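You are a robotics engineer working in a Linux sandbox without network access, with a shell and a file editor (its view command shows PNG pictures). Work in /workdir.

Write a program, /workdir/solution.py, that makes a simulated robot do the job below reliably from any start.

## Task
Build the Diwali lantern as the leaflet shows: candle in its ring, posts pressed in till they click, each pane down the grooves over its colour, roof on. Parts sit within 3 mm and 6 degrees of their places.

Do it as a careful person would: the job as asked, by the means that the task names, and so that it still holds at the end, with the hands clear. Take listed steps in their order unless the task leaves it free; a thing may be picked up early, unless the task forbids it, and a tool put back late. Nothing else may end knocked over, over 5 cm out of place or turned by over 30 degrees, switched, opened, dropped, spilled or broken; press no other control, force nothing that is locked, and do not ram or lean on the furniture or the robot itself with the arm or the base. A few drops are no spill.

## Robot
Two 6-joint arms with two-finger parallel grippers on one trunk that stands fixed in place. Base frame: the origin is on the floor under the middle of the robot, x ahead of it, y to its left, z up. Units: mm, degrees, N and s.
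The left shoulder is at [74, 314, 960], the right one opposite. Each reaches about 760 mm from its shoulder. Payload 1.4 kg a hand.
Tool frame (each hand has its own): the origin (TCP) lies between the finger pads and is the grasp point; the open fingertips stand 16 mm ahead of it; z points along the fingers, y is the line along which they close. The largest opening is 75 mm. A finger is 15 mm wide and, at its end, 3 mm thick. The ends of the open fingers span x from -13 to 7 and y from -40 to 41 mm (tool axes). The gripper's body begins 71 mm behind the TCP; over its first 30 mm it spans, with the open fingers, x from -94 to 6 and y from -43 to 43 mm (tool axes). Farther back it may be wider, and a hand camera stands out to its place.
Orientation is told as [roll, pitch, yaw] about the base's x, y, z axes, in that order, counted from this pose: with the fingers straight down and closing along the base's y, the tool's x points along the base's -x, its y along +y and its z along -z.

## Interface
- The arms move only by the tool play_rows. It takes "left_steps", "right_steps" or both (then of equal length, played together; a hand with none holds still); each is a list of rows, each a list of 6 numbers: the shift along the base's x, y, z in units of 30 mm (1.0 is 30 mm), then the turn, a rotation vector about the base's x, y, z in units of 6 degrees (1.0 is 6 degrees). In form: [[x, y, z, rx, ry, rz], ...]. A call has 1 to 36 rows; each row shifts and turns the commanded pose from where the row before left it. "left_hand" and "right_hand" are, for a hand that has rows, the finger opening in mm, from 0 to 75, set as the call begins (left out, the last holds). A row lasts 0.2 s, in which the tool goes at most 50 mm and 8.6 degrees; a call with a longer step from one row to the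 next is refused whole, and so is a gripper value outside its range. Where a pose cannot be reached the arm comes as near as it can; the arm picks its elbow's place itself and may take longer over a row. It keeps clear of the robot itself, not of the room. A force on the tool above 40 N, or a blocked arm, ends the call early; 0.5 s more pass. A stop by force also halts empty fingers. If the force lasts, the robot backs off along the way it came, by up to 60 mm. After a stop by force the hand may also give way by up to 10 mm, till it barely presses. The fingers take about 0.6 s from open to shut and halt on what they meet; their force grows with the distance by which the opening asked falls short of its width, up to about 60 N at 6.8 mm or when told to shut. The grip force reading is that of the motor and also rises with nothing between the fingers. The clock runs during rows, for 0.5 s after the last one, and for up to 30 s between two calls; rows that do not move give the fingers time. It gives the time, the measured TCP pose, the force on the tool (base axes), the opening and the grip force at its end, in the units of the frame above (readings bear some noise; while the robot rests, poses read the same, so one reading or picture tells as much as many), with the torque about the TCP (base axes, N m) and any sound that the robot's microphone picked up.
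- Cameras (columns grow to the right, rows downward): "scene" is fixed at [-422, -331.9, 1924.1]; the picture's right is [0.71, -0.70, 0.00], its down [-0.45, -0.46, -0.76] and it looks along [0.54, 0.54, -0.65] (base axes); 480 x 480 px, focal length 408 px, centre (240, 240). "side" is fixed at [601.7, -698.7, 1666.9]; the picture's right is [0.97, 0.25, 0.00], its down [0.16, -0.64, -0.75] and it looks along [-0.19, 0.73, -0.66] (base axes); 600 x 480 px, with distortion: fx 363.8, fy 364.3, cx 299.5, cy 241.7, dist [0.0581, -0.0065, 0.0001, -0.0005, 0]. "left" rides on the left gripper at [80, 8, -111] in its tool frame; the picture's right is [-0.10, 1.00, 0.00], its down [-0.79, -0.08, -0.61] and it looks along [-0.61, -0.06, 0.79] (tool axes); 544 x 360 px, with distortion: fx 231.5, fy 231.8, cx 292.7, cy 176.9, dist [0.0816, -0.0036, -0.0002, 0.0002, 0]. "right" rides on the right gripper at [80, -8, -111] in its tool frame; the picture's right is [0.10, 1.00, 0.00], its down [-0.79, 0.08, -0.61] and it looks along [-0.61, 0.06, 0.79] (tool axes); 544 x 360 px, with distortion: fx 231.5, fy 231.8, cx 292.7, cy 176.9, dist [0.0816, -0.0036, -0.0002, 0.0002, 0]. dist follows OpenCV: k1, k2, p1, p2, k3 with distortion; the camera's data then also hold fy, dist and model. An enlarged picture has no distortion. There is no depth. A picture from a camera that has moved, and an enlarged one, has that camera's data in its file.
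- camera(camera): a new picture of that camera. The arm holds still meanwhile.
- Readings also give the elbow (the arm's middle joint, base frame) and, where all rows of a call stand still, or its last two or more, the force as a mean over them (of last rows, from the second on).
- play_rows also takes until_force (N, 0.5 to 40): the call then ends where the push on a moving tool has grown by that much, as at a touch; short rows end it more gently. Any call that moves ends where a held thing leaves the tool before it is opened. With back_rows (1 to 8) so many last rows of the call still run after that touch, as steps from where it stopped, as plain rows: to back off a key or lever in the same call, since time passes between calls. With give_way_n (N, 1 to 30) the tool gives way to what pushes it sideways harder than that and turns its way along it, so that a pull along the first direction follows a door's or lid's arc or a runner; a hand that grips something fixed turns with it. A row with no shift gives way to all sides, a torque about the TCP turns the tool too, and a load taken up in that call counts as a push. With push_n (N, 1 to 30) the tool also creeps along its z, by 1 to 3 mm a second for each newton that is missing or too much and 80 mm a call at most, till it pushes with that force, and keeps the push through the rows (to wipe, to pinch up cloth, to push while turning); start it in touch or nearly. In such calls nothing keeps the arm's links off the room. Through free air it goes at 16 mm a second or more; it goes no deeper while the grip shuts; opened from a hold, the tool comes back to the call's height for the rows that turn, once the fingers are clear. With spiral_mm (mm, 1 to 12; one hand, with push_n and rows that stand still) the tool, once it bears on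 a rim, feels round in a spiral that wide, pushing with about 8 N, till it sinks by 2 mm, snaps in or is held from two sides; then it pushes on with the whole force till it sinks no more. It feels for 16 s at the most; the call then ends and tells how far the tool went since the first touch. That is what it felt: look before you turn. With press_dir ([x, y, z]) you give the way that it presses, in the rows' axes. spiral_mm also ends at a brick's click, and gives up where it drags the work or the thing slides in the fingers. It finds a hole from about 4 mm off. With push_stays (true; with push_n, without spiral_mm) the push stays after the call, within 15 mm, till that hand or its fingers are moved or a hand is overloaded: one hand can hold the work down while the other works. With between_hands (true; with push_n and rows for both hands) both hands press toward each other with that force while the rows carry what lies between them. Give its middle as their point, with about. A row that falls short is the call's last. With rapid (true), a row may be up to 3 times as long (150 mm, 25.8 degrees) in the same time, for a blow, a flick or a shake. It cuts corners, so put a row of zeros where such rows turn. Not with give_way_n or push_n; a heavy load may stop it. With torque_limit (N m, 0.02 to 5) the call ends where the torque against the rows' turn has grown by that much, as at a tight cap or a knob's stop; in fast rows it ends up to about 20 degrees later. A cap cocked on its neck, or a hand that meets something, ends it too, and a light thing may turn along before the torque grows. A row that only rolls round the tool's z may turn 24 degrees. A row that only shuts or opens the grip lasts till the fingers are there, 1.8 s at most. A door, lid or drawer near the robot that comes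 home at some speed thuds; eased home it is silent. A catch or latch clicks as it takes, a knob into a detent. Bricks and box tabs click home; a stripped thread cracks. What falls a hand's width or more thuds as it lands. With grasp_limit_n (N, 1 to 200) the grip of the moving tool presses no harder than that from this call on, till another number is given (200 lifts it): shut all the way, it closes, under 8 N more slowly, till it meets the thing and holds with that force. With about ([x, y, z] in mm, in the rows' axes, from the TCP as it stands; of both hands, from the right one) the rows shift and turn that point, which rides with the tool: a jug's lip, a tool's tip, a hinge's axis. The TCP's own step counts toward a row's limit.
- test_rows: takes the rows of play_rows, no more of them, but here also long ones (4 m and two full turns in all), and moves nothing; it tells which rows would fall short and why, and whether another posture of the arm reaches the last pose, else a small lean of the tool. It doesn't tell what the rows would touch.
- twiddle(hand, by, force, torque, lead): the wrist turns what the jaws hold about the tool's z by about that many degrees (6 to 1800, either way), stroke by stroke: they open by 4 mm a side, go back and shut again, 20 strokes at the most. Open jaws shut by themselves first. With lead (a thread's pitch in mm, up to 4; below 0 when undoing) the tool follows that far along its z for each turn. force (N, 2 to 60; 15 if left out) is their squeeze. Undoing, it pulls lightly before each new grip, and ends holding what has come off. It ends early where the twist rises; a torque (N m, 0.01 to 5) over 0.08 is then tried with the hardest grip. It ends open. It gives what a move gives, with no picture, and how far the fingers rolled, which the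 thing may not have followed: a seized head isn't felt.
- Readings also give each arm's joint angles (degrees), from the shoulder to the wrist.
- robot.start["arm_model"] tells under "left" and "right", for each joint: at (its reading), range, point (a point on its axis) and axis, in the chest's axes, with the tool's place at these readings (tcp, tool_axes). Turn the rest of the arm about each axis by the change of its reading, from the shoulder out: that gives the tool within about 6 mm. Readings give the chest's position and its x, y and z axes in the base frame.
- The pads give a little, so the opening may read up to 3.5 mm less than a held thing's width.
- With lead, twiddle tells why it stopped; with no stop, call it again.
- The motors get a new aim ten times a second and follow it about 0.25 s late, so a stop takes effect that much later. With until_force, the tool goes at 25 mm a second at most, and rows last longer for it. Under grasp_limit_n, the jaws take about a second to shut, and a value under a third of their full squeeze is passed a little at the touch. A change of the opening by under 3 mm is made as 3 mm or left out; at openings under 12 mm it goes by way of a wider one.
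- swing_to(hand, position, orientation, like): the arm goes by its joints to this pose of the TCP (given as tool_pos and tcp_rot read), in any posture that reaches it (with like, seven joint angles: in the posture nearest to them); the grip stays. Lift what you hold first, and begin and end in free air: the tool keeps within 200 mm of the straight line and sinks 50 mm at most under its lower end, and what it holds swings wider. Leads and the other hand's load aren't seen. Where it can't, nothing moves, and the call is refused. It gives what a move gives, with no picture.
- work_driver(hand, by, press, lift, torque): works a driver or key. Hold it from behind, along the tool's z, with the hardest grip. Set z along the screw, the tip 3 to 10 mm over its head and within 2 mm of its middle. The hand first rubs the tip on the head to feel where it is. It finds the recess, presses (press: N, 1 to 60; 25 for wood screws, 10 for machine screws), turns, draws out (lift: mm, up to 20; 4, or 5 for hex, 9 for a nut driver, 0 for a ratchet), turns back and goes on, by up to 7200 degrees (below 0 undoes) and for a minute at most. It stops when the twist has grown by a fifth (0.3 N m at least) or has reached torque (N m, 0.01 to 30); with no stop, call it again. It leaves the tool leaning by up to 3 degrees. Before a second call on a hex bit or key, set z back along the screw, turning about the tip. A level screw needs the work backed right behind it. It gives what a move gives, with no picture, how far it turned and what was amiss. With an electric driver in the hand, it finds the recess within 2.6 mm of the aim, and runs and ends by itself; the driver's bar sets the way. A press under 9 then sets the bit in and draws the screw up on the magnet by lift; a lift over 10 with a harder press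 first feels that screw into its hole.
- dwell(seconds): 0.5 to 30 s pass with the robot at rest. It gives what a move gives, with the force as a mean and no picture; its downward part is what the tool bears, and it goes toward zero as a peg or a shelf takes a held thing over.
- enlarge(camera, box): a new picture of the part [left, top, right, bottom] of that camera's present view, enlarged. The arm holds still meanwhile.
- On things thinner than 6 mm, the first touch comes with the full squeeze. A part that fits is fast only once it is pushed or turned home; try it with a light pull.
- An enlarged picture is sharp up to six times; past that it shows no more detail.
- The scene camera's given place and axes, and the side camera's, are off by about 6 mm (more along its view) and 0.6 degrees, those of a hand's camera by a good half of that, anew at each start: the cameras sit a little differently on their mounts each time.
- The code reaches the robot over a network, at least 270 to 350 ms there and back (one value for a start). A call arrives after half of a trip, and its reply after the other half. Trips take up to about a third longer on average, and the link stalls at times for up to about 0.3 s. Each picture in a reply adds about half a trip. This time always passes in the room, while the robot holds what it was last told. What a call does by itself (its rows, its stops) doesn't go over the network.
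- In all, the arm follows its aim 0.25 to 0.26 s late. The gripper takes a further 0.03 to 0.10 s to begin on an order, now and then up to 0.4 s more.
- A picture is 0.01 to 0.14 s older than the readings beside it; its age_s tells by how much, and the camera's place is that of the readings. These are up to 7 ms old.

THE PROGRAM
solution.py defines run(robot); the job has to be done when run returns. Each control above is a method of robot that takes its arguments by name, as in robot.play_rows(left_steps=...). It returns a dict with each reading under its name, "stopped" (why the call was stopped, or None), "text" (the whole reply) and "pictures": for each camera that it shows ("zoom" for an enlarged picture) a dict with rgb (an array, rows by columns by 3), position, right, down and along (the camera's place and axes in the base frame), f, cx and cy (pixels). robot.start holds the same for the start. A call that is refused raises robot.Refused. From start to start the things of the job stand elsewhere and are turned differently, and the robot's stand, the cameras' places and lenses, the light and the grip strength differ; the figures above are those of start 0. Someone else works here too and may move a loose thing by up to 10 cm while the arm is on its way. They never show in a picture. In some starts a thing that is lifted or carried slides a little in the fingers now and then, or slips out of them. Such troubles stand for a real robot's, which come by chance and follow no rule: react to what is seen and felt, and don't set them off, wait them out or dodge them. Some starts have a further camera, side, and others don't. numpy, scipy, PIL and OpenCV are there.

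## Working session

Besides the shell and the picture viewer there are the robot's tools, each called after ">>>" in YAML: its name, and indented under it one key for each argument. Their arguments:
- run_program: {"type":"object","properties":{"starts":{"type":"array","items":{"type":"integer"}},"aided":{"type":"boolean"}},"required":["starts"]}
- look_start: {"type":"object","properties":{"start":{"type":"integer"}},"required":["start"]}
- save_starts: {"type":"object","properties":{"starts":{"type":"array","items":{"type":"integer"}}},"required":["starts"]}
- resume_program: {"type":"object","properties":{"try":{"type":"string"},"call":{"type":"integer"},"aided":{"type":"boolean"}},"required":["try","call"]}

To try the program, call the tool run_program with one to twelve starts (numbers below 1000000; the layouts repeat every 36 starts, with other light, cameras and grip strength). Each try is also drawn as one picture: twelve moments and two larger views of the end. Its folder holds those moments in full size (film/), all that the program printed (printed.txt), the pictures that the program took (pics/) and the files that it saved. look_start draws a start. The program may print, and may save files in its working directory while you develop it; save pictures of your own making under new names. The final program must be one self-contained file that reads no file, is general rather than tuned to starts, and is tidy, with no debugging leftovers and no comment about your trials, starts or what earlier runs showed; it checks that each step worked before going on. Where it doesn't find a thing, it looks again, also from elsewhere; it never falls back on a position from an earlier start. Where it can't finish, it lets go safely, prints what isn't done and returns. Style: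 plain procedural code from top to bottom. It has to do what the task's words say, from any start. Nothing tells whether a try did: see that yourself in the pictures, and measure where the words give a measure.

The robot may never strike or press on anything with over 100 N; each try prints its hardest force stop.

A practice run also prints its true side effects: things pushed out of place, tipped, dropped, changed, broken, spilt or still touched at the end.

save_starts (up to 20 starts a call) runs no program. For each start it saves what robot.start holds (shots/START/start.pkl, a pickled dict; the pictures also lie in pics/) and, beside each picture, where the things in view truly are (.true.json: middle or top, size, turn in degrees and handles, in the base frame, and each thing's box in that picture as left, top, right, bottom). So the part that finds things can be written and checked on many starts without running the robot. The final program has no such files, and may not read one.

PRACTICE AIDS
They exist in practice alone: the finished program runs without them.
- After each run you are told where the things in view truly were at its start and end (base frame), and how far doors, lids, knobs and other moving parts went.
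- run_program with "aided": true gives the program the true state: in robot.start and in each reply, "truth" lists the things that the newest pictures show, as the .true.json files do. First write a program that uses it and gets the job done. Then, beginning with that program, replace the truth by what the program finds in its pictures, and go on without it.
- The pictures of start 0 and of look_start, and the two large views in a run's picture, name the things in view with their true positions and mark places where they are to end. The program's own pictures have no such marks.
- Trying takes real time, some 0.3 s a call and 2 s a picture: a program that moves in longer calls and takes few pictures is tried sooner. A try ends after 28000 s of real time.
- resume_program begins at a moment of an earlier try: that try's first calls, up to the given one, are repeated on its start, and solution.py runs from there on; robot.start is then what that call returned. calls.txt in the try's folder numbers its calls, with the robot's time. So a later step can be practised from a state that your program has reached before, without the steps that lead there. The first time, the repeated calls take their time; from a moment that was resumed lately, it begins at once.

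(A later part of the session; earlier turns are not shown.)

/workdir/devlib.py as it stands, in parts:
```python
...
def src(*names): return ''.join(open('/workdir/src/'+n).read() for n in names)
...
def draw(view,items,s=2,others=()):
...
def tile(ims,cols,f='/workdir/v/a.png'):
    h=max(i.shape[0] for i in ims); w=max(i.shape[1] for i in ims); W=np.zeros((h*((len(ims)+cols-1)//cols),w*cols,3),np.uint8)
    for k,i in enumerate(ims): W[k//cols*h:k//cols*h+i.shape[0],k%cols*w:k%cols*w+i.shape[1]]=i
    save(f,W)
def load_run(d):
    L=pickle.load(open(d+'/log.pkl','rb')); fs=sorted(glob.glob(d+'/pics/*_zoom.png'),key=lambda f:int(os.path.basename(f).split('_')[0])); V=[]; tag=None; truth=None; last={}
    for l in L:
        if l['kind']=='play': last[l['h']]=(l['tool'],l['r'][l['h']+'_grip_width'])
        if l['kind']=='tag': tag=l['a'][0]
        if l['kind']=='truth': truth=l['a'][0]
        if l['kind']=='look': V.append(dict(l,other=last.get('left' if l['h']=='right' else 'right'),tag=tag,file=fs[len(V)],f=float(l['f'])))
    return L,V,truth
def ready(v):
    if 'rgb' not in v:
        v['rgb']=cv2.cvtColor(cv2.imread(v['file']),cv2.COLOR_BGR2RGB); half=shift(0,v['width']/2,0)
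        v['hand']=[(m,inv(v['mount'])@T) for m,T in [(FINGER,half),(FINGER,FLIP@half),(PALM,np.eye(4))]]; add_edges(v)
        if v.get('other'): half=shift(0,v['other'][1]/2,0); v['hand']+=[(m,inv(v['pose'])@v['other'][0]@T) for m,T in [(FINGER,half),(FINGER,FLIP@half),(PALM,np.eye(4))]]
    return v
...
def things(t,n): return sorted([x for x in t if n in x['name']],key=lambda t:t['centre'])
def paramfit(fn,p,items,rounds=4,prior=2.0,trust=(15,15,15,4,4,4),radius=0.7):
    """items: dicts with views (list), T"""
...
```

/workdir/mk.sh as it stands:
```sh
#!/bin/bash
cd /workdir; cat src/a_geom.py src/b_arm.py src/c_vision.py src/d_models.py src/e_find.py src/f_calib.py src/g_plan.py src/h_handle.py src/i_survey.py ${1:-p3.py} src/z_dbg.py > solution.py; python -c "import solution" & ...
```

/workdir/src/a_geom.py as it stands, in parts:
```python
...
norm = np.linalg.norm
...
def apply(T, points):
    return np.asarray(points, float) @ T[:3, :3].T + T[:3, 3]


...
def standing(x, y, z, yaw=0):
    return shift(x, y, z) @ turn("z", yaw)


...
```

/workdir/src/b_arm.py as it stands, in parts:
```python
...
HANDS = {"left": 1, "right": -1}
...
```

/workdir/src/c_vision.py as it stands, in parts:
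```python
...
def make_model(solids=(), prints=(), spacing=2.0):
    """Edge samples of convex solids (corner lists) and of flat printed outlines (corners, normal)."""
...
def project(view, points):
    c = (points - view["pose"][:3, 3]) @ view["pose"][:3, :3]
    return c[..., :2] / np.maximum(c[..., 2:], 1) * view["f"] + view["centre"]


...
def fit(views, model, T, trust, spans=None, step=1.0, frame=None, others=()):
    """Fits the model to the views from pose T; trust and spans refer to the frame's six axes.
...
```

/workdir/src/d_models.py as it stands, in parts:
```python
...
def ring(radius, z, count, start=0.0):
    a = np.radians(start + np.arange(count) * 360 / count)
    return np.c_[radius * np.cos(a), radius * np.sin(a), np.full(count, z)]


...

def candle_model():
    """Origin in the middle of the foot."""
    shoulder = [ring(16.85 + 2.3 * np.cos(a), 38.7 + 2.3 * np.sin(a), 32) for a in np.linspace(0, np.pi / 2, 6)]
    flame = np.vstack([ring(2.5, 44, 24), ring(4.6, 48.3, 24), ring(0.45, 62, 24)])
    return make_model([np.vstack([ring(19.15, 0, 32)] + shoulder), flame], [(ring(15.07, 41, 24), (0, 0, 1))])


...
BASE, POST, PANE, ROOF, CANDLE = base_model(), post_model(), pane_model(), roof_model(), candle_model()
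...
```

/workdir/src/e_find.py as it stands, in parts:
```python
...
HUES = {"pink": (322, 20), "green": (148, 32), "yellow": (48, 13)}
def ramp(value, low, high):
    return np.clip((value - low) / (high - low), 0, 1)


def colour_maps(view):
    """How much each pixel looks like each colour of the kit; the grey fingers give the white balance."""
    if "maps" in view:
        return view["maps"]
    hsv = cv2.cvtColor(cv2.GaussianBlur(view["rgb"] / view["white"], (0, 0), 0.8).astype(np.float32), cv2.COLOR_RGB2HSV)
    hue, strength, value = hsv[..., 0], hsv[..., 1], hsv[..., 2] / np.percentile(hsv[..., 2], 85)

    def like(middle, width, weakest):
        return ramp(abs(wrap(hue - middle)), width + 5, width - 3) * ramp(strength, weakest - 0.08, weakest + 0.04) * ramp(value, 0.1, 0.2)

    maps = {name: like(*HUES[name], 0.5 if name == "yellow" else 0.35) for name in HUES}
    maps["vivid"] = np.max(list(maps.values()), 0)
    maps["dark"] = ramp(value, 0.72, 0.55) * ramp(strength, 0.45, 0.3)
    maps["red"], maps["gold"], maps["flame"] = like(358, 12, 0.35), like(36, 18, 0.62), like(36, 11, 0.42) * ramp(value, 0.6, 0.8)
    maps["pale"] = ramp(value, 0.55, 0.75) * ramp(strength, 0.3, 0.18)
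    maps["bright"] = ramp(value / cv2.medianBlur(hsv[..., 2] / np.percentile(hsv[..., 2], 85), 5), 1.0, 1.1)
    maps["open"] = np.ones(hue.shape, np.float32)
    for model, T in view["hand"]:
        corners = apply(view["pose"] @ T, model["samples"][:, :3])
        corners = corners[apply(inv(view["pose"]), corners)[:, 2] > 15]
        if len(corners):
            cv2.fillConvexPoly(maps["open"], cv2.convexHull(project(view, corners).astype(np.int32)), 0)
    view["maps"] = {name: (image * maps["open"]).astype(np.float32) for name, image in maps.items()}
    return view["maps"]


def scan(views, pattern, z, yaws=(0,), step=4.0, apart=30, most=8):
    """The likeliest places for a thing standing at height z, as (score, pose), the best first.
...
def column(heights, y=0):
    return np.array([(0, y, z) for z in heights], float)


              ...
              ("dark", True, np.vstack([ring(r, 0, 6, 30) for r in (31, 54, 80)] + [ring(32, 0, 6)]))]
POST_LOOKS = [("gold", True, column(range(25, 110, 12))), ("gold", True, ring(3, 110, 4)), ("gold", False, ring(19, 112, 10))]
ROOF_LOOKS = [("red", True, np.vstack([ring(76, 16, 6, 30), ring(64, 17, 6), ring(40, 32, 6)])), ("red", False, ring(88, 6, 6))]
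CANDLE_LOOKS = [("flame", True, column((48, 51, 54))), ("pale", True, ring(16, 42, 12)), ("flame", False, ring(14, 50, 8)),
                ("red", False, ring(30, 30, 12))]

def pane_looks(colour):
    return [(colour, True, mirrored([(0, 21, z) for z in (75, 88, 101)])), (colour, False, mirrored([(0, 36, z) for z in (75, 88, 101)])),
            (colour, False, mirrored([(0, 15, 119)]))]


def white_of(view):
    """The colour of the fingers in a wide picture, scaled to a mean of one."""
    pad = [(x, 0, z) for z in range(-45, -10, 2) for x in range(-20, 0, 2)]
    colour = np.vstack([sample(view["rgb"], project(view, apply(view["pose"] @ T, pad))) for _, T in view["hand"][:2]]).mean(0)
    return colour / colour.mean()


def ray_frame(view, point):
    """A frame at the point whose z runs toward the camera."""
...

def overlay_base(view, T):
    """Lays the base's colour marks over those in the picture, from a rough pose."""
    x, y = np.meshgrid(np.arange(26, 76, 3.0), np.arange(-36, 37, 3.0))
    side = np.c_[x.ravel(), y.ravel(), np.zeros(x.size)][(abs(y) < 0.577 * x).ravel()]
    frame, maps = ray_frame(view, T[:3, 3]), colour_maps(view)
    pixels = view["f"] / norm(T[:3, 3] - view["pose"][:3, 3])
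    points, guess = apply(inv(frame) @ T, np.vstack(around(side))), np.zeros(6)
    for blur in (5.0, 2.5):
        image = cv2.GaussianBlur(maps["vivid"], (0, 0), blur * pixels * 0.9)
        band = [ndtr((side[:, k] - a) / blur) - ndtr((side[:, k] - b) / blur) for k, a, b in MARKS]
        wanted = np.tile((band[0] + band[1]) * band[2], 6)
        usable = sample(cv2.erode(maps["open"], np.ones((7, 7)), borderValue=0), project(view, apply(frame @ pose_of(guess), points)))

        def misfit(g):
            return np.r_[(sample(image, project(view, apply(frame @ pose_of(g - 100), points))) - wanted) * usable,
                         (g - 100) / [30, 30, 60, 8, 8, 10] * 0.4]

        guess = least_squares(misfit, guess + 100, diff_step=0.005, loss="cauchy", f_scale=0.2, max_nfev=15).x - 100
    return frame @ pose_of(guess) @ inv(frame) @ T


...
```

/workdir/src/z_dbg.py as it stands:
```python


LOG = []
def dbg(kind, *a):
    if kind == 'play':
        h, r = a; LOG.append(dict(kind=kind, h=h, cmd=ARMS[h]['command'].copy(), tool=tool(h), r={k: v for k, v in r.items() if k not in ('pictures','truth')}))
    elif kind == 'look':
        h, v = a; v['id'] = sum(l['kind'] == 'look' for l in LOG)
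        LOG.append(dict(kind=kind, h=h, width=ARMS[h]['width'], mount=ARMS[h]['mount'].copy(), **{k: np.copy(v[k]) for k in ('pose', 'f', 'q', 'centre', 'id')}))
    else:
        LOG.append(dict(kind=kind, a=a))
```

View /workdir/v/a.png

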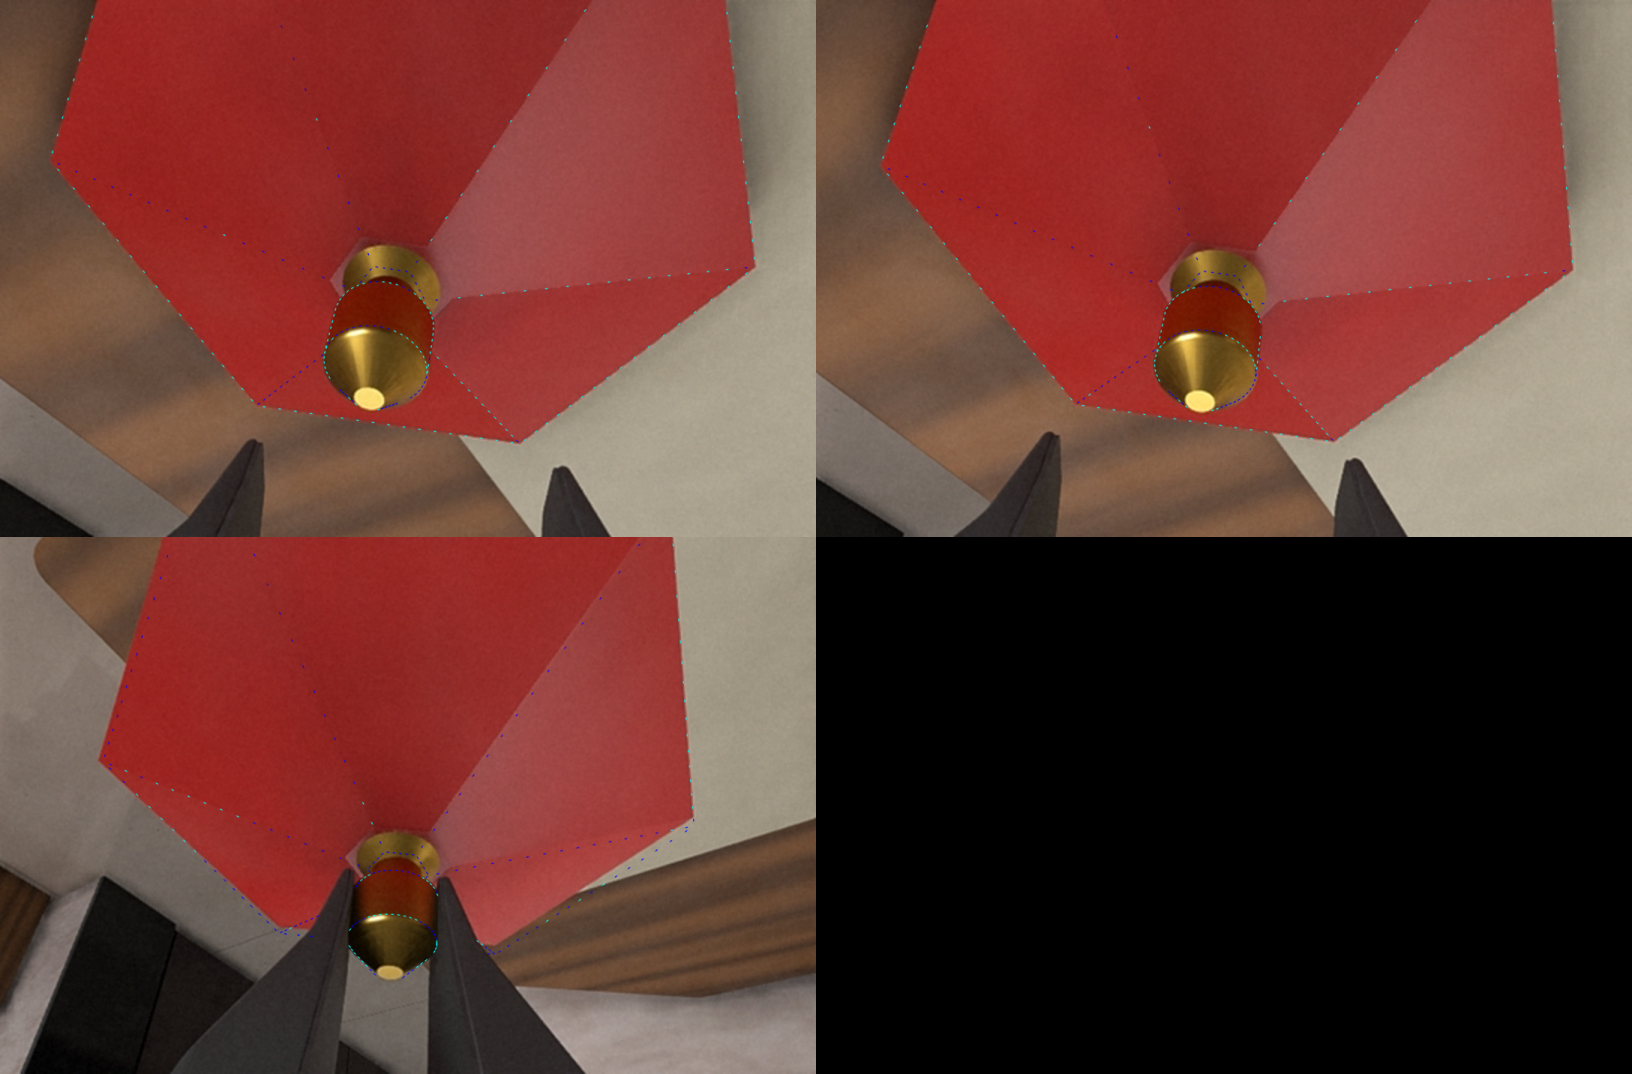

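```bash
cd /workdir && python show.py 021_start31 plan,standing,held,play,press,entry 186 215 | cut -c1-170; echo; python show.py 021_start8 plan,standing,held,play,press,entry 190 222 | cut -c1-170; echo; python show.py 021_start8 held,play,entry 278 286 | cut -c1-170;  python show.py 021_start4 held,play,entry 308 318 | cut -c1-170; python show.py 021_start8 measure,fused,seated 430 470 | cut -c1-200
```

```text
186 play left t326 [439.3  40.1 859.7] F [ 0.6 -0.3 -0.1] w 46.2 None []
187 play left t327 [439.7  40.4 882.7] F [ 0.1  1.6 -2.2] w 46.2 None []
188 play left t328 [441.1  41.6 928.6] F [-2.1  1.8 -1.1] w 46.2 None []
189 plan post 14.74 20 300 120
190 play left t332 [531.2 178.  905. ] F [ 1.4 -0.8  1.1] w 46.2 None []
191 standing post 66 P(534.9 174.2 767.1 y31.9 l0.0) P(533.7 177.6 766.2 y32.1 l0.3) 0.84
192 play left t335 [531.8 178.6 861.6] F [ 0.3 -0.1  1.2] w 46.2 None []
193 play left t337 [531.5 178.6 860.9] F [ 1.4 -0.9  4.1] w 19.2 None []
194 play left t339 [528.7 179.3 890.8] F [-1.8  0.4 -3. ] w 19.0 None []
195 play left t340 [521.3 184.  999.4] F [-5.4  1.9 -3.6] w 19.0 None []
196 held post 67 P(523.6 184.1 904.7 y32.3 l0.7) P(527.2 182.0 900.8 y31.8 l1.4) 0.40
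196 held post 67 P(523.6 184.1 904.7 y32.3 l0.7) P(527.5 182.0 885.1 y32.1 l1.6) 0.70
197 play right t343 [ 245.8 -241.6  997.2] F [ 1.1 -0.6  1. ] w 74.8 None []
198 play left t346 [344.8 -33.8 958.2] F [ 3.  -3.4  0.8] w 19.0 None []
199 play left t349 [344.  -32.6 901.2] F [-0.3  0.9  0.3] w 19.0 None []
201 held post 68 P(346.9 -33.2 786.8 y37.1 l0.4) P(347.0 -33.2 786.1 y37.2 l0.7) 0.75
202 play left t353 [343.5 -31.5 904.7] F [-0.4 -0.2 -0.2] w 19.0 None []
204 held post 70 P(347.5 -33.8 789.7 y37.0 l0.3) P(347.6 -33.7 789.7 y37.1 l0.3) 0.78
205 play left t356 [344.2 -32.5 886.7] F [-0.1 -0.5 -0.1] w 19.0 None []
205 entry post 0.83 [ 0.6 -0.4  2.8  0.1  0.2 -0. ]
206 play left t359 [343.4 -32.3 883.6] F [-1.7  0.6 10. ] w 19.0 None []
206 press 6 -0.29  None
207 play left t362 [342.7 -32.6 882.1] F [-1.5  0.6 13.4] w 19.0 None []
207 press 12 -1.78  None
208 play left t365 [340.6 -31.7 879.7] F [-1.4  0.  19.1] w 19.0 None ['heard: snap']
208 press 18 -4.23 heard: snap None
209 play left t367 [343.  -32.2 883.5] F [-1.8  0.7  1.5] w 19.0 None []
210 play left t369 [342.6 -30.9 883.3] F [-0.2  1.9  0.7] w 46.0 None []
211 play left t370 [346.  -30.2 906. ] F [ 0.2  0.2 -2.1] w 46.0 None []
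212 play left t371 [349.3 -29.9 929.5] F [ 1.   0.6 -1.2] w 46.0 None []
213 plan post 14.82 20 300 120
214 play left t375 [534.1 119.2 905.1] F [ 3.5 -1.5  0.5] w 46.0 None []
215 standing post 73 P(536.9 114.3 767.1 y31.9 l0.0) P(537.2 116.4 767.7 y32.1 l0.4) 0.80

190 play left t316 [412.2 -41.5 864.3] F [-1.2  0.9 14.9] w 19.2 None []
190 press 12 -1.58  None
191 play left t320 [411.  -42.  862.4] F [-1.4  0.1 22. ] w 19.2 None ['heard: snap']
191 press 18 -3.47 heard: snap None
192 play left t321 [412.9 -42.2 865.9] F [-1.8  0.4  2.3] w 19.2 None []
193 play left t323 [413.7 -42.7 864.3] F [ 0.5 -0.4  0.4] w 46.2 None []
194 play left t325 [414.4 -42.2 885. ] F [-0.1 -0.2 -0.7] w 46.2 None []
195 play left t326 [415.4 -41.5 930.8] F [ 0.4 -0.3 -1.6] w 46.2 None []
196 plan post 14.84 20 300 60
197 play left t330 [515.3 186.8 909. ] F [ 1.7 -0.5  1.3] w 46.2 None []
198 standing post 77 P(515.9 184.5 767.2 y30.1 l0.0) P(516.9 185.1 769.7 y29.8 l0.5) 0.83
199 play left t334 [512.9 186.  865.3] F [0.2 0.1 0.7] w 46.2 None []
200 play left t336 [512.9 186.5 864.5] F [ 1.4 -1.3  2.8] w 19.2 None []
201 play left t337 [512.  187.4 894.2] F [-0.3  0.4 -1.9] w 19.2 None []
202 play left t339 [ 511.4  187.  1003.7] F [-6.1  1.9 -3.9] w 18.9 None []
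203 held post 78 P(514.8 185.7 908.9 y29.7 l0.3) P(512.4 186.7 907.3 y29.1 l1.2) 0.48
203 held post 78 P(514.8 185.7 908.9 y29.7 l0.3) P(511.9 187.1 890.3 y29.5 l1.6) 0.74
204 play right t341 [ 419.9 -138.3  999.3] F [-1.8 -0.4 -0.8] w 75.1 None []
205 play left t343 [460.9  87.9 960.4] F [ 3.8 -2.2  0.1] w 18.9 None []
206 play left t346 [461.8  87.9 904.1] F [0.  0.2 0.1] w 18.9 None []
208 held post 79 P(464.7 87.0 790.7 y39.5 l0.2) P(464.5 87.2 790.5 y39.5 l0.5) 0.76
209 play left t350 [459.4  91.5 902.6] F [ 0.3 -0.1 -0.5] w 18.9 None []
211 held post 81 P(463.0 90.5 789.0 y39.7 l0.1) P(463.0 90.5 789.0 y39.7 l0.1) 0.77
212 play left t353 [461.3  91.8 902.5] F [-0.6 -0.1 -0.9] w 18.9 None []
214 held post 83 P(465.2 90.5 788.9 y39.9 l0.2) P(465.2 90.5 788.9 y39.9 l0.2) 0.78
215 play left t356 [461.   91.1 883.6] F [-0.2  0.2  2.6] w 18.9 None []
215 entry post -0.74 [ 0.1  0.1  1.3  0.1  0.2 -0.1]
216 play left t359 [460.3  91.1 882.2] F [-1.6  1.4  8.8] w 18.9 None []
216 press 6 -0.15  None
217 play left t363 [460.6  90.2 880.9] F [-0.2 -0.6 14.3] w 18.9 None []
217 press 12 -1.49  None
218 play left t366 [458.8  90.2 878.3] F [-2.8  1.1 19.4] w 18.9 None ['heard: snap']
218 press 18 -4.07 heard: snap None
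219 play left t367 [460.8  90.5 882. ] F [-1.7  0.5  3.7] w 18.9 None []
220 play left t370 [460.3  90.  882.3] F [0.7 0.4 0.5] w 45.9 None []
221 play left t371 [462.3  90.1 905.8] F [-0.1  0.9 -1.1] w 45.9 None []
222 play left t372 [464.4  90.  929.9] F [ 1.1 -0.5 -1.1] w 45.9 None []

278 held pane 101 P(387.3 -155.0 896.2 y-0.6 l1.0) P(386.4 -154.9 896.2 y-0.4 l1.0) 0.93
279 play left t478 [ 339.1  255.3 1026.2] F [-2.   0.1 -1.4] w 75.1 None []
280 play right t480 [375.6  46.1 994.4] F [-1.4 -3.1 -1.2] w 56.2 None []
281 play right t483 [375.7  47.3 981.4] F [0.2 0.8 0.4] w 56.2 None []
283 held pane 102 P(382.3 44.5 887.3 y-20.1 l0.3) P(382.8 45.4 884.9 y-20.1 l0.4) 0.93
284 play right t487 [375.2  47.5 983.9] F [0.2 0.4 0.9] w 56.2 None []
286 held pane 104 P(382.3 44.2 887.4 y-20.3 l0.4) P(382.3 44.2 887.4 y-20.2 l0.4) 0.93
308 play right t557 [ 434.4 -153.   882.7] F [-0.6 -1.3 -2. ] w 55.9 None []
309 play right t558 [ 435.9 -154.1  990.4] F [-1.2 -1.2 -2.2] w 55.9 None []
310 held pane 105 P(442.2 -154.8 892.5 y-3.0 l0.4) P(441.4 -154.5 892.9 y-3.0 l0.3) 0.97
311 play left t561 [ 243.1   35.1 1059.4] F [ 0.   1.3 -2.2] w 74.9 None []
312 play right t566 [405.  -71.1 995.8] F [-3.  -0.8 -1.6] w 55.9 None []
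313 play right t569 [404.7 -70.3 983.9] F [-0.9 -0.3  0. ] w 55.9 None []
315 held pane 106 P(403.1 -64.5 886.5 y104.9 l0.0) P(403.0 -64.5 882.6 y104.7 l0.0) 0.93
316 play right t573 [400.6 -65.6 988. ] F [0.  0.8 0.4] w 55.9 None []
318 held pane 108 P(397.7 -58.9 886.7 y104.4 l0.8) P(397.7 -58.9 886.7 y104.5 l0.9) 0.95
432 seated pane 161 P(486.6 64.1 764.3 y39.5 l0.6) P(439.8 25.5 763.9 y-80.5 l0.6) 0.00 0.63 [-0. -0.  0.  0. -0. -0.]
444 measure roof 164 P(437.0 23.4 886.8 y100.7 l0.7) P(441.0 25.5 768.2 y-80.6 l0.0) 0.82 0.00 [-1.4  4.2 15.6  0.2 -0.6  1.3] [3.  3.  3.  0.6 0.6 1. ]
444 measure roof 165 P(438.2 21.7 884.3 y100.8 l1.1) P(441.5 24.7 767.2 y-80.4 l0.3) 0.82 0.62 [-2.6  3.1 14.2  0.8 -1.1  1.1] [1.  0.6 0.9 0.2 0.2 0.2]
444 fused roof [-2.4  3.3 14.4  0.8 -1.   1.1] [0.9 0.5 0.8 0.2 0.2 0.2]
447 measure roof 166 P(436.9 23.8 889.8 y99.4 l0.7) P(441.0 25.8 769.4 y-80.5 l0.0) 0.81 0.00 [-1.3  4.4 17.3  0.2  0.7 -0.1] [3.  3.  3.  0.6 0.6 1. ]
447 measure roof 167 P(437.9 22.1 887.1 y99.6 l0.6) P(440.9 24.9 765.9 y-80.4 l0.3) 0.81 0.65 [-1.7  3.4 18.2  0.4  0.7 -0. ] [0.9 0.6 0.9 0.2 0.2 0.2]
447 fused roof [-1.7  3.4 18.2  0.4  0.7 -0. ] [0.8 0.5 0.8 0.2 0.2 0.2]
450 measure roof 168 P(439.9 24.7 890.2 y99.5 l0.1) P(440.4 26.0 768.5 y-80.5 l0.0) 0.81 0.00 [-1.2  0.8 18.7  0.1  0.1  0. ] [3.  3.  3.  0.6 0.6 1. ]
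450 measure roof 169 P(440.7 23.4 887.4 y99.5 l0.4) P(440.6 25.2 765.6 y-80.4 l0.4) 0.81 0.62 [-1.1  0.2 18.8  0.2  0.1 -0.1] [0.9 0.6 0.9 0.2 0.2 0.2]
450 fused roof [-1.1  0.2 18.8  0.2  0.1 -0.1] [0.8 0.6 0.8 0.2 0.2 0.2]
456 seated roof 170 P(442.0 24.3 868.1 y99.4 l0.3) P(441.3 24.7 767.1 y-80.4 l0.2) 0.80 0.64 [-0.4 -0.9 -2.   0.2 -0.2 -0.2]
```

```bash
cd /workdir && cat > t54.py <<'E'
exec(open('devlib.py').read()); exec(src('a_geom.py','b_arm.py','c_vision.py','d_models.py','e_find.py','g_plan.py','z_dbg.py'))
I=[]
for d in sorted(glob.glob('runs/021*')):
    L,V,truth=load_run(d)
    for a in [l['a'] for l in L if l['kind'] in('held','standing') and l['a'][0]=='roof' and l['a'][4]>.6][:3]: I.append(dict(views=[ready(V[a[1]])],T=a[3]))
    for a in [l['a'] for l in L if l['kind']=='measure' and l['a'][0]=='roof'][1:2]: I.append(dict(views=[ready(V[a[1]])],T=a[2]))
def rm(h,rt,ht,kr,k0,k1,tr,tz,sr,sz,R=86.6):
    cover = np.vstack([ring(R, 0, 6, 30), ring(R, h, 6, 30), ring(rt, ht, 6, 30)])
    knob = np.vstack([ring(kr, k0, 24), ring(kr, k1, 24), ring(tr, tz, 24)])
    skirt = np.vstack([ring(sr, ht, 24), ring(6, sz, 24)])
    return make_model([cover, knob, skirt])
p=paramfit(rm,dict(h=11.6,rt=13.8,ht=40,kr=10.74,k0=51.6,k1=65,tr=3.1,tz=74,sr=10.7,sz=46),I,6,radius=1.0)
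tile([cv2.resize(draw(it['views'][0],[(rm(**p),it['T'])],2),None,fx=.75,fy=.75,interpolation=cv2.INTER_AREA) for it in I[:4]],2); print([round(it['share'],2) for it in I])
E
python t54.py; cat > t55.py <<'E'
exec(open('devlib.py').read()); exec(src('a_geom.py','b_arm.py','c_vision.py','d_models.py','e_find.py','f_calib.py','z_dbg.py'))
import time
np.set_printoptions(precision=0,suppress=True,linewidth=220)
def load(d):
    L,V,t=load_run(d); G=[l['a'][0] for l in L if l['kind']=='gauge'][0]; W=[ready(v) for v in V if v['tag']=='survey']
    for h in HANDS:
        w=white_of(ready([v for v in V if v['h']==h][1]))
        for v in W:
            if v['h']==h: v['white']=w
    return W,t,G
if __name__=='__main__':
  for d in sorted(glob.glob('runs/021*')):
    W,t,G=load(d); z=apply(G,(400,0,753))[2]; t0=time.time(); print(d)
    for name,pat,zz,yaws in [('post',POST_LOOKS,z+14,(0,)),('candle',CANDLE_LOOKS,z,(0,)),('roof',ROOF_LOOKS,z,range(0,60,15))]+[(c,pane_looks(c),z,(0,)) for c in HUES]:
        P=apply(G,[x['centre'] for x in things(t,name)])[:,:2]; F=scan(W,pat,zz,yaws,3.0 if name!='roof' else 6.0,apart=30 if name!='roof' else 100,most=len(P)+2)
        print(name,' '.join('%.2f/%.0f'%(s,norm(P-T[:2,3],axis=1).min()) for s,T in F),end=' | ')
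    print('%.1fs'%(time.time()-t0))
E
python t55.py
```

```text
h=12.02 rt=13.84 ht=40.18 kr=10.86 k0=52.02 k1=65.52 tr=3.10 tz=74.00 sr=10.97 sz=46.43 share 0.71
h=12.09 rt=13.88 ht=40.19 kr=10.90 k0=52.14 k1=65.67 tr=3.10 tz=74.00 sr=11.01 sz=46.61 share 0.77
h=12.10 rt=13.89 ht=40.19 kr=10.91 k0=52.15 k1=65.70 tr=3.11 tz=74.01 sr=11.02 sz=46.76 share 0.77
h=12.10 rt=13.89 ht=40.19 kr=10.91 k0=52.15 k1=65.71 tr=3.11 tz=74.01 sr=11.02 sz=46.86 share 0.77
h=12.10 rt=13.89 ht=40.19 kr=10.91 k0=52.15 k1=65.71 tr=3.11 tz=74.01 sr=11.02 sz=46.96 share 0.77
h=12.10 rt=13.90 ht=40.19 kr=10.91 k0=52.15 k1=65.71 tr=3.11 tz=74.01 sr=11.02 sz=47.08 share 0.77
sd [0.16 0.09 0.18 0.05 0.21 0.2  1.38 1.46 0.06 0.34]
[np.float64(0.72), np.float64(0.68), np.float64(0.74), np.float64(0.83), np.float64(0.83), np.float64(0.84), np.float64(0.75), np.float64(0.83), np.float64(0.75), np.float64(0.75), np.float64(0.76), np.float64(0.79), np.float64(0.78), np.float64(0.79), np.float64(0.84), np.float64(0.72), np.float64(0.73), np.float64(0.81), np.float64(0.86), np.float64(0.66), np.float64(0.77), np.float64(0.8)]
runs/021_start13
post 0.29/15 0.28/30 0.27/17 0.26/15 0.24/19 0.22/19 0.13/23 0.12/325 | candle 0.34/4 | roof 0.53/8 0.29/273 0.27/103 | pink 0.82/3 0.77/3 0.42/31 0.33/38 | green 0.76/3 0.49/3 0.35/36 0.32/36 | yellow 0.83/2 0.78/2 0.37/34 0.37/34 | 2.8s
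runs/021_start15
post 0.37/33 0.27/36 0.27/35 0.21/22 0.20/21 0.17/22 0.15/24 0.14/19 | candle 0.32/6 | roof 0.71/1 0.32/103 0.27/406 | pink 0.82/1 0.61/6 0.41/32 0.33/46 | green 0.72/4 0.35/38 0.35/4 0.29/43 | yellow 0.87/3 0.66/9 0.40/320 0.37/33 | 2.6s
runs/021_start25
post 0.34/21 0.30/18 0.29/34 0.23/18 0.21/53 0.21/18 0.19/31 0.19/36 | candle 0.41/4 | roof 0.60/10 0.29/100 0.28/368 | pink 0.76/7 0.70/1 0.34/37 0.34/33 | green 0.70/4 0.60/8 0.34/35 0.30/42 | yellow 0.81/7 0.70/10 0.37/319 0.37/393 | 2.4s
runs/021_start27
post 0.46/19 0.30/21 0.30/23 0.24/11 0.22/16 0.19/25 0.18/38 0.17/16 | candle 0.13/2 | roof 0.54/5 0.45/104 0.39/458 | pink 0.81/5 0.48/2 0.39/39 0.36/33 | green 0.65/6 0.39/3 0.36/41 0.25/31 | yellow 0.83/4 0.66/5 0.39/37 0.38/37 | 2.6s
runs/021_start29
post 0.53/14 0.48/17 0.40/17 0.30/9 0.20/11 0.13/17 0.13/35 0.11/357 | candle 0.18/3 | roof 0.63/9 0.40/448 0.37/93 | pink 0.71/5 0.48/3 0.35/40 0.29/27 | green 0.52/6 0.35/6 0.24/39 0.23/31 | yellow 0.74/6 0.67/4 0.40/25 0.37/26 | 2.4s
runs/021_start31
post 0.44/24 0.27/18 0.21/19 0.19/15 0.18/15 0.15/33 0.14/27 0.11/16 | candle 0.23/6 | roof 0.54/9 0.40/459 0.36/109 | pink 0.79/3 0.67/4 0.34/36 0.34/36 | green 0.74/3 0.61/1 0.34/37 0.32/38 | yellow 0.79/3 0.79/2 0.38/321 0.37/427 | 2.4s
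runs/021_start4
post 0.56/19 0.54/15 0.44/18 0.34/15 0.31/13 0.21/13 0.12/365 0.12/796 | candle 0.31/3 | roof 0.60/5 0.30/353 0.28/101 | pink 0.74/2 0.49/4 0.34/36 0.31/34 | green 0.53/5 0.45/3 0.28/37 0.25/35 | yellow 0.75/2 0.75/3 0.37/33 0.35/38 | 2.4s
runs/021_start8
post 0.21/26 0.20/27 0.19/16 0.16/9 0.15/28 0.13/45 0.13/21 0.12/23 | candle  | roof 0.53/12 0.32/97 0.28/391 | pink 0.74/8 0.61/6 0.33/36 0.31/40 | green 0.61/9 0.60/5 0.29/37 0.28/34 | yellow 0.73/7 0.65/7 0.38/419 0.37/374 | 2.4s
```

View /workdir/v/a.png

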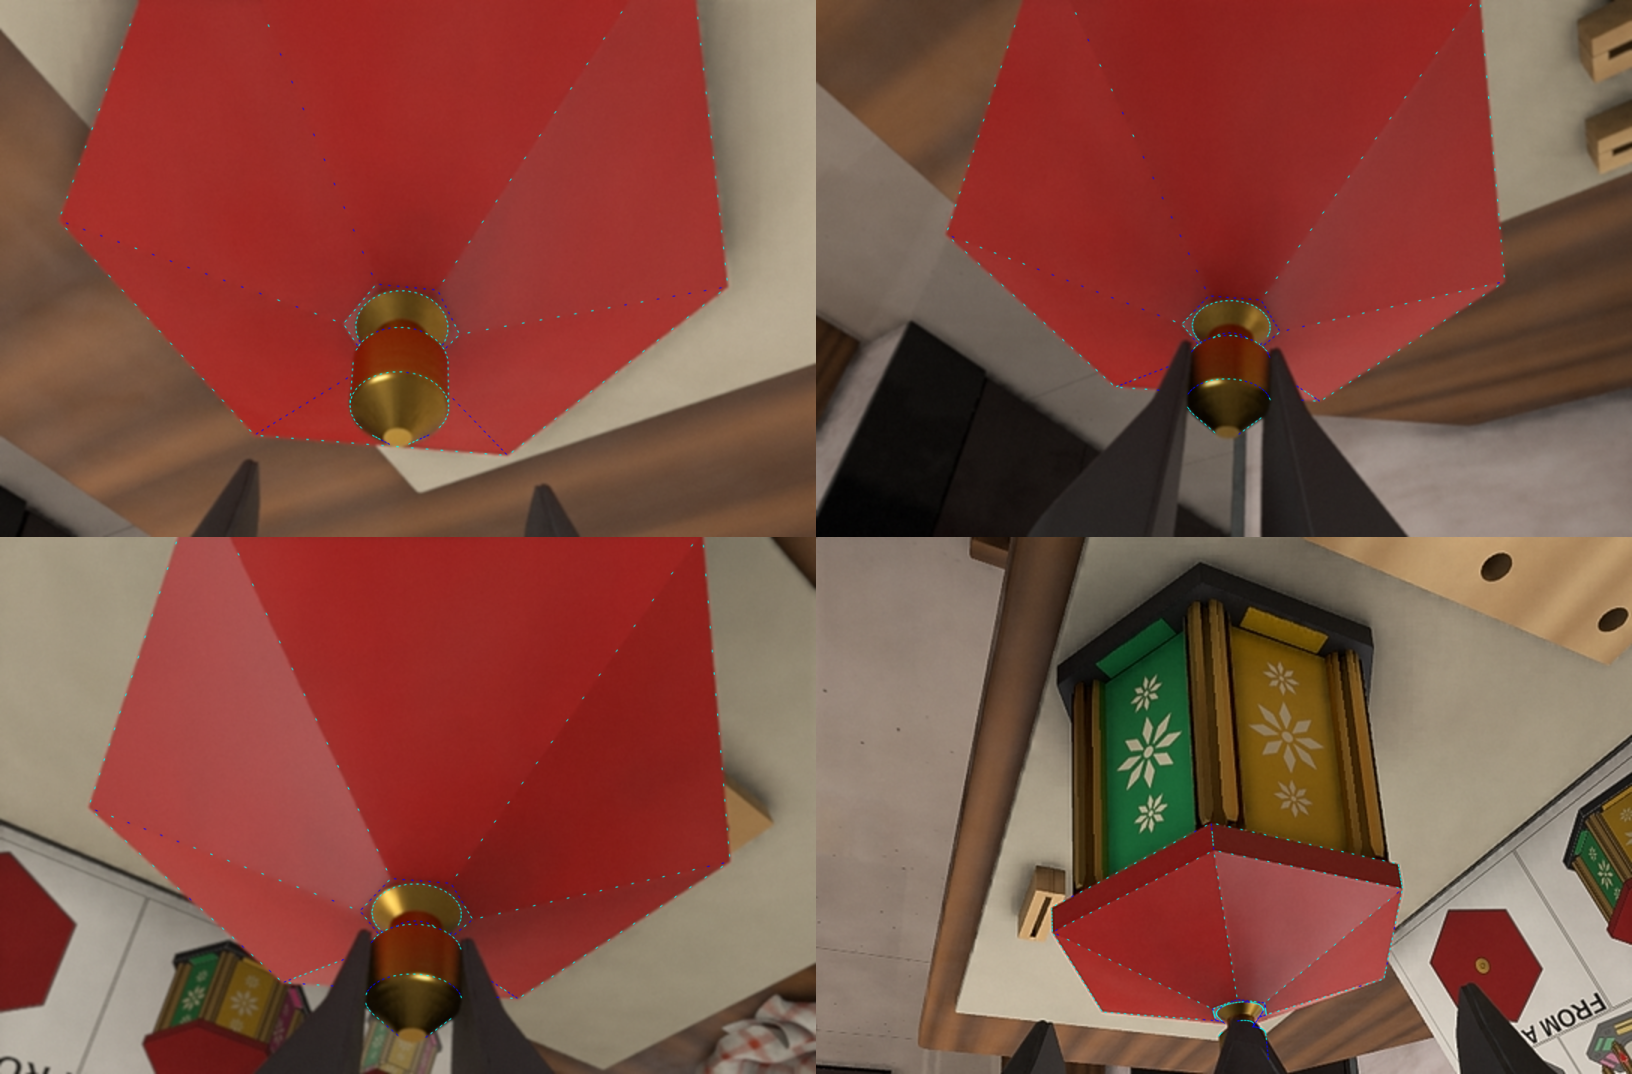

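```bash
cd /workdir && python - <<'E'
s=open('src/d_models.py').read()
old=s[s.index('    cover = np.vstack'):s.index('def candle_model')]
new='''    cover = np.vstack([ring(86.6, 0, 6, 30), ring(86.6, 12.1, 6, 30), ring(13.9, 40.2, 6, 30)])
    skirt = np.vstack([ring(11, 40.2, 24), ring(6, 47, 24)])
    knob = np.vstack([ring(10.9, 52.1, 24), ring(10.9, 65.7, 24), ring(3.1, 74, 24)])
    return make_model([cover, skirt, knob])


'''
open('src/d_models.py','w').write(s.replace(old,new))
E
cat > t56.py <<'E'
exec(open('t55.py').read().split("if __name__")[0])
W,t,G=load('runs/021_start'+sys.argv[1]); ims=[]
for v in W[:6]:
    m=colour_maps(v); im=v['rgb'].copy()
    for p in things(t,'post'): cv2.circle(im,tuple(project(v,apply(G,p['centre'][:2]+[879])).round().astype(int).tolist()),1,(0,0,255),-1)
    for p in things(t,'candle'): cv2.circle(im,tuple(project(v,apply(G,p['centre'][:2]+[803])).round().astype(int).tolist()),1,(0,0,255),-1)
    ims+=[im[:260],(np.dstack([m['gold'],m['flame'],m['pale']])*255).astype(np.uint8)[:260]]
tile(ims[::2]+ims[1::2],3)
E
python t56.py 8
```

```text
(no output)
```

View /workdir/v/a.png

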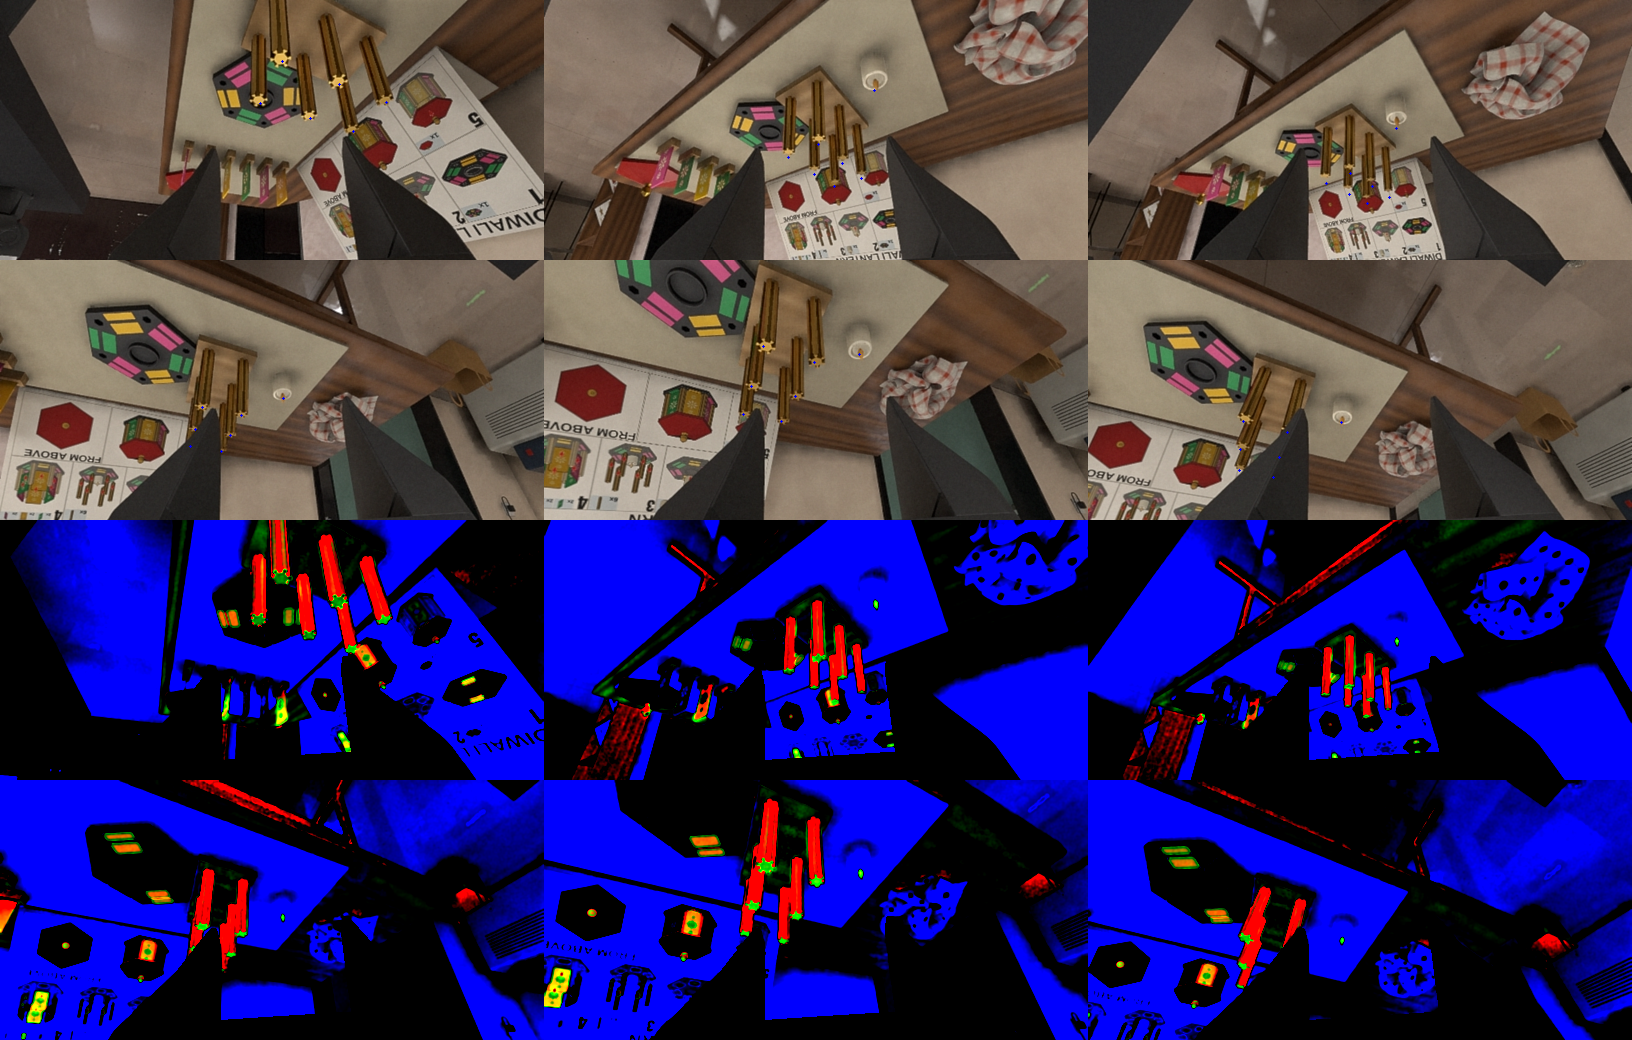

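```bash
cd /workdir && python - <<'E'
s=open('src/e_find.py').read()
s=s.replace('''    maps["bright"] = ramp(value / cv2.medianBlur(hsv[..., 2] / np.percentile(hsv[..., 2], 85), 5), 1.0, 1.1)
''','''    maps["brass"], maps["glow"] = np.maximum(maps["gold"], maps["flame"]), cv2.dilate(maps["flame"], np.ones((7, 7)))
''')
old=s[s.index('POST_LOOKS ='):s.index('def pane_looks')]
new='''POST_LOOKS = [("gold", True, column(range(6, 95, 12))), ("brass", True, ring(4, 111, 5)),
              ("brass", False, ring(19, 112, 10)), ("gold", False, ring(18, 0, 10))]
ROOF_LOOKS = [("red", True, np.vstack([ring(76, 16, 6, 30), ring(64, 17, 6), ring(40, 32, 6)])), ("red", False, ring(88, 6, 6)),
              ("glow", True, ring(5, 68, 3))]
CANDLE_LOOKS = [("glow", True, column((48, 54))), ("pale", True, ring(16, 42, 12)), ("pale", True, ring(16, 15, 8)), ("brass", False, ring(24, 50, 12))]


'''
s=s.replace(old,new)
s=s.replace('''def overlay_base(''','''def register(view, B):
    """Turns the view so that the base, if it shows there, is seen where it is known to be."""
    T, share, _ = fit([view], BASE, B, [15, 15, 8, 1, 1, 1], [22, 22, 0, 0, 0, 0], 2.0, ray_frame(view, B[:3, 3]))
    eye = view["pose"][:3, 3]
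    dbg("register", view.get("id"), share, norm(np.cross(T[:3, 3] - eye, B[:3, 3] - eye)) / norm(B[:3, 3] - eye))  #DBG
    if share > 0.45:
        view["pose"][:3, :3] = Rotation.align_vectors([B[:3, 3] - eye], [T[:3, 3] - eye])[0].as_matrix() @ view["pose"][:3, :3]


def overlay_base(''')
open('src/e_find.py','w').write(s)
s=open('t55.py').read()
s=s.replace("    return W,t,G","    b=things(t,'base')[0]; B=G@standing(*b['centre'][:2],767,b['yaw']); LOG.clear()\n    for v in W: register(v,B)\n    print(' '.join('%.2f/%.0f'%l['a'][1:] for l in LOG))\n    return W,t,G")
open('t55.py','w').write(s)
E
python t55.py
```

```text
0.54/2 0.58/6 0.57/6 0.71/8 0.86/10 0.77/6 0.65/3 0.56/6 0.72/5 0.68/4 0.76/3 0.69/4
runs/021_start13
post 0.39/2 0.38/5 0.38/7 0.36/6 0.29/4 0.27/3 0.11/35 | candle 0.82/2 | roof 0.57/7 0.15/244 | pink 0.88/1 0.78/1 0.37/37 0.37/40 | green 0.73/3 0.50/4 0.34/36 0.33/36 | yellow 0.80/5 0.75/2 0.41/33 0.38/33 | 2.6s
0.32/2 0.47/9 0.63/8 0.70/8 0.41/11 0.78/7 0.51/9 0.61/5 0.70/5 0.48/12 0.66/3 0.67/4
runs/021_start15
post 0.37/1 0.35/4 0.31/3 0.30/5 0.26/5 0.26/4 0.20/36 0.18/31 | candle 0.75/4 | roof 0.71/5 | pink 0.92/1 0.76/1 0.37/35 0.37/37 | green 0.78/2 0.41/1 0.35/38 0.34/40 | yellow 0.85/0 0.72/7 0.37/36 0.36/38 | 2.2s
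0.70/3 0.58/6 0.50/8 0.71/3 0.78/3 0.73/6 0.42/11 0.61/13 0.58/8 0.64/10 0.60/7 0.00/0
runs/021_start25
post 0.45/2 0.40/3 0.37/3 0.36/5 0.30/4 0.29/5 0.15/34 0.11/368 | candle 0.71/2 | roof 0.59/2 0.11/363 | pink 0.79/2 0.75/3 0.35/37 0.35/36 | green 0.78/2 0.59/1 0.37/38 0.33/40 | yellow 0.80/1 0.72/3 0.40/361 0.36/344 | 2.4s
0.43/7 0.52/8 0.47/9 0.00/0 0.00/0 0.72/5 0.75/1 0.74/3 0.71/3 0.00/0 0.87/6 0.00/0
runs/021_start27
post 0.37/25 0.37/6 0.29/10 0.26/4 0.26/6 0.25/5 0.19/4 0.16/31 | candle 0.39/1 | roof 0.48/9 0.13/111 | pink 0.77/4 0.51/2 0.36/35 0.35/36 | green 0.63/2 0.36/2 0.29/38 0.27/34 | yellow 0.76/1 0.58/1 0.39/32 0.34/313 | 2.6s
0.63/2 0.65/5 0.54/7 0.00/0 0.87/7 0.00/0 0.62/6 0.55/8 0.52/8 0.00/0 0.00/0 0.00/0
runs/021_start29
post 0.37/10 0.32/5 0.30/3 0.30/3 0.28/8 0.26/5 0.10/25 | candle 0.32/3 | roof 0.58/7 0.15/99 | pink 0.78/4 0.40/1 0.36/40 0.30/32 | green 0.48/5 0.33/3 0.25/41 0.21/31 | yellow 0.71/5 0.64/4 0.38/37 0.34/38 | 2.5s
0.56/12 0.56/16 0.74/10 0.78/6 0.80/3 0.00/0 0.71/5 0.65/8 0.54/10 0.77/2 0.89/3 0.75/5
runs/021_start31
post 0.35/1 0.34/3 0.33/4 0.32/2 0.31/5 0.27/4 0.21/30 0.17/30 | candle 0.73/2 | roof 0.66/7 0.13/434 0.11/145 | pink 0.82/1 0.73/1 0.40/36 0.35/35 | green 0.79/1 0.66/1 0.37/38 0.34/34 | yellow 0.83/3 0.82/3 0.39/384 0.38/37 | 2.6s
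0.71/4 0.60/4 0.59/4 0.77/4 0.73/7 0.69/11 0.66/3 0.48/5 0.31/8 0.76/7 0.76/6 0.77/6
runs/021_start4
post 0.48/3 0.45/2 0.43/4 0.43/4 0.34/1 0.33/4 | candle 0.78/4 | roof 0.51/3 | pink 0.79/2 0.54/4 0.34/34 0.33/34 | green 0.56/3 0.45/3 0.27/37 0.27/35 | yellow 0.80/1 0.76/1 0.37/31 0.36/35 | 2.4s
0.62/7 0.55/14 0.47/21 0.73/1 0.79/3 0.74/6 0.56/8 0.54/12 0.47/15 0.74/9 0.90/12 0.74/5
runs/021_start8
post 0.36/5 0.35/3 0.31/6 0.30/8 0.25/23 0.23/5 | candle 0.51/6 | roof 0.62/4 0.12/395 | pink 0.79/1 0.76/2 0.38/34 0.34/36 | green 0.71/1 0.65/3 0.33/36 0.32/34 | yellow 0.79/1 0.69/3 0.38/31 0.38/368 | 2.7s
```

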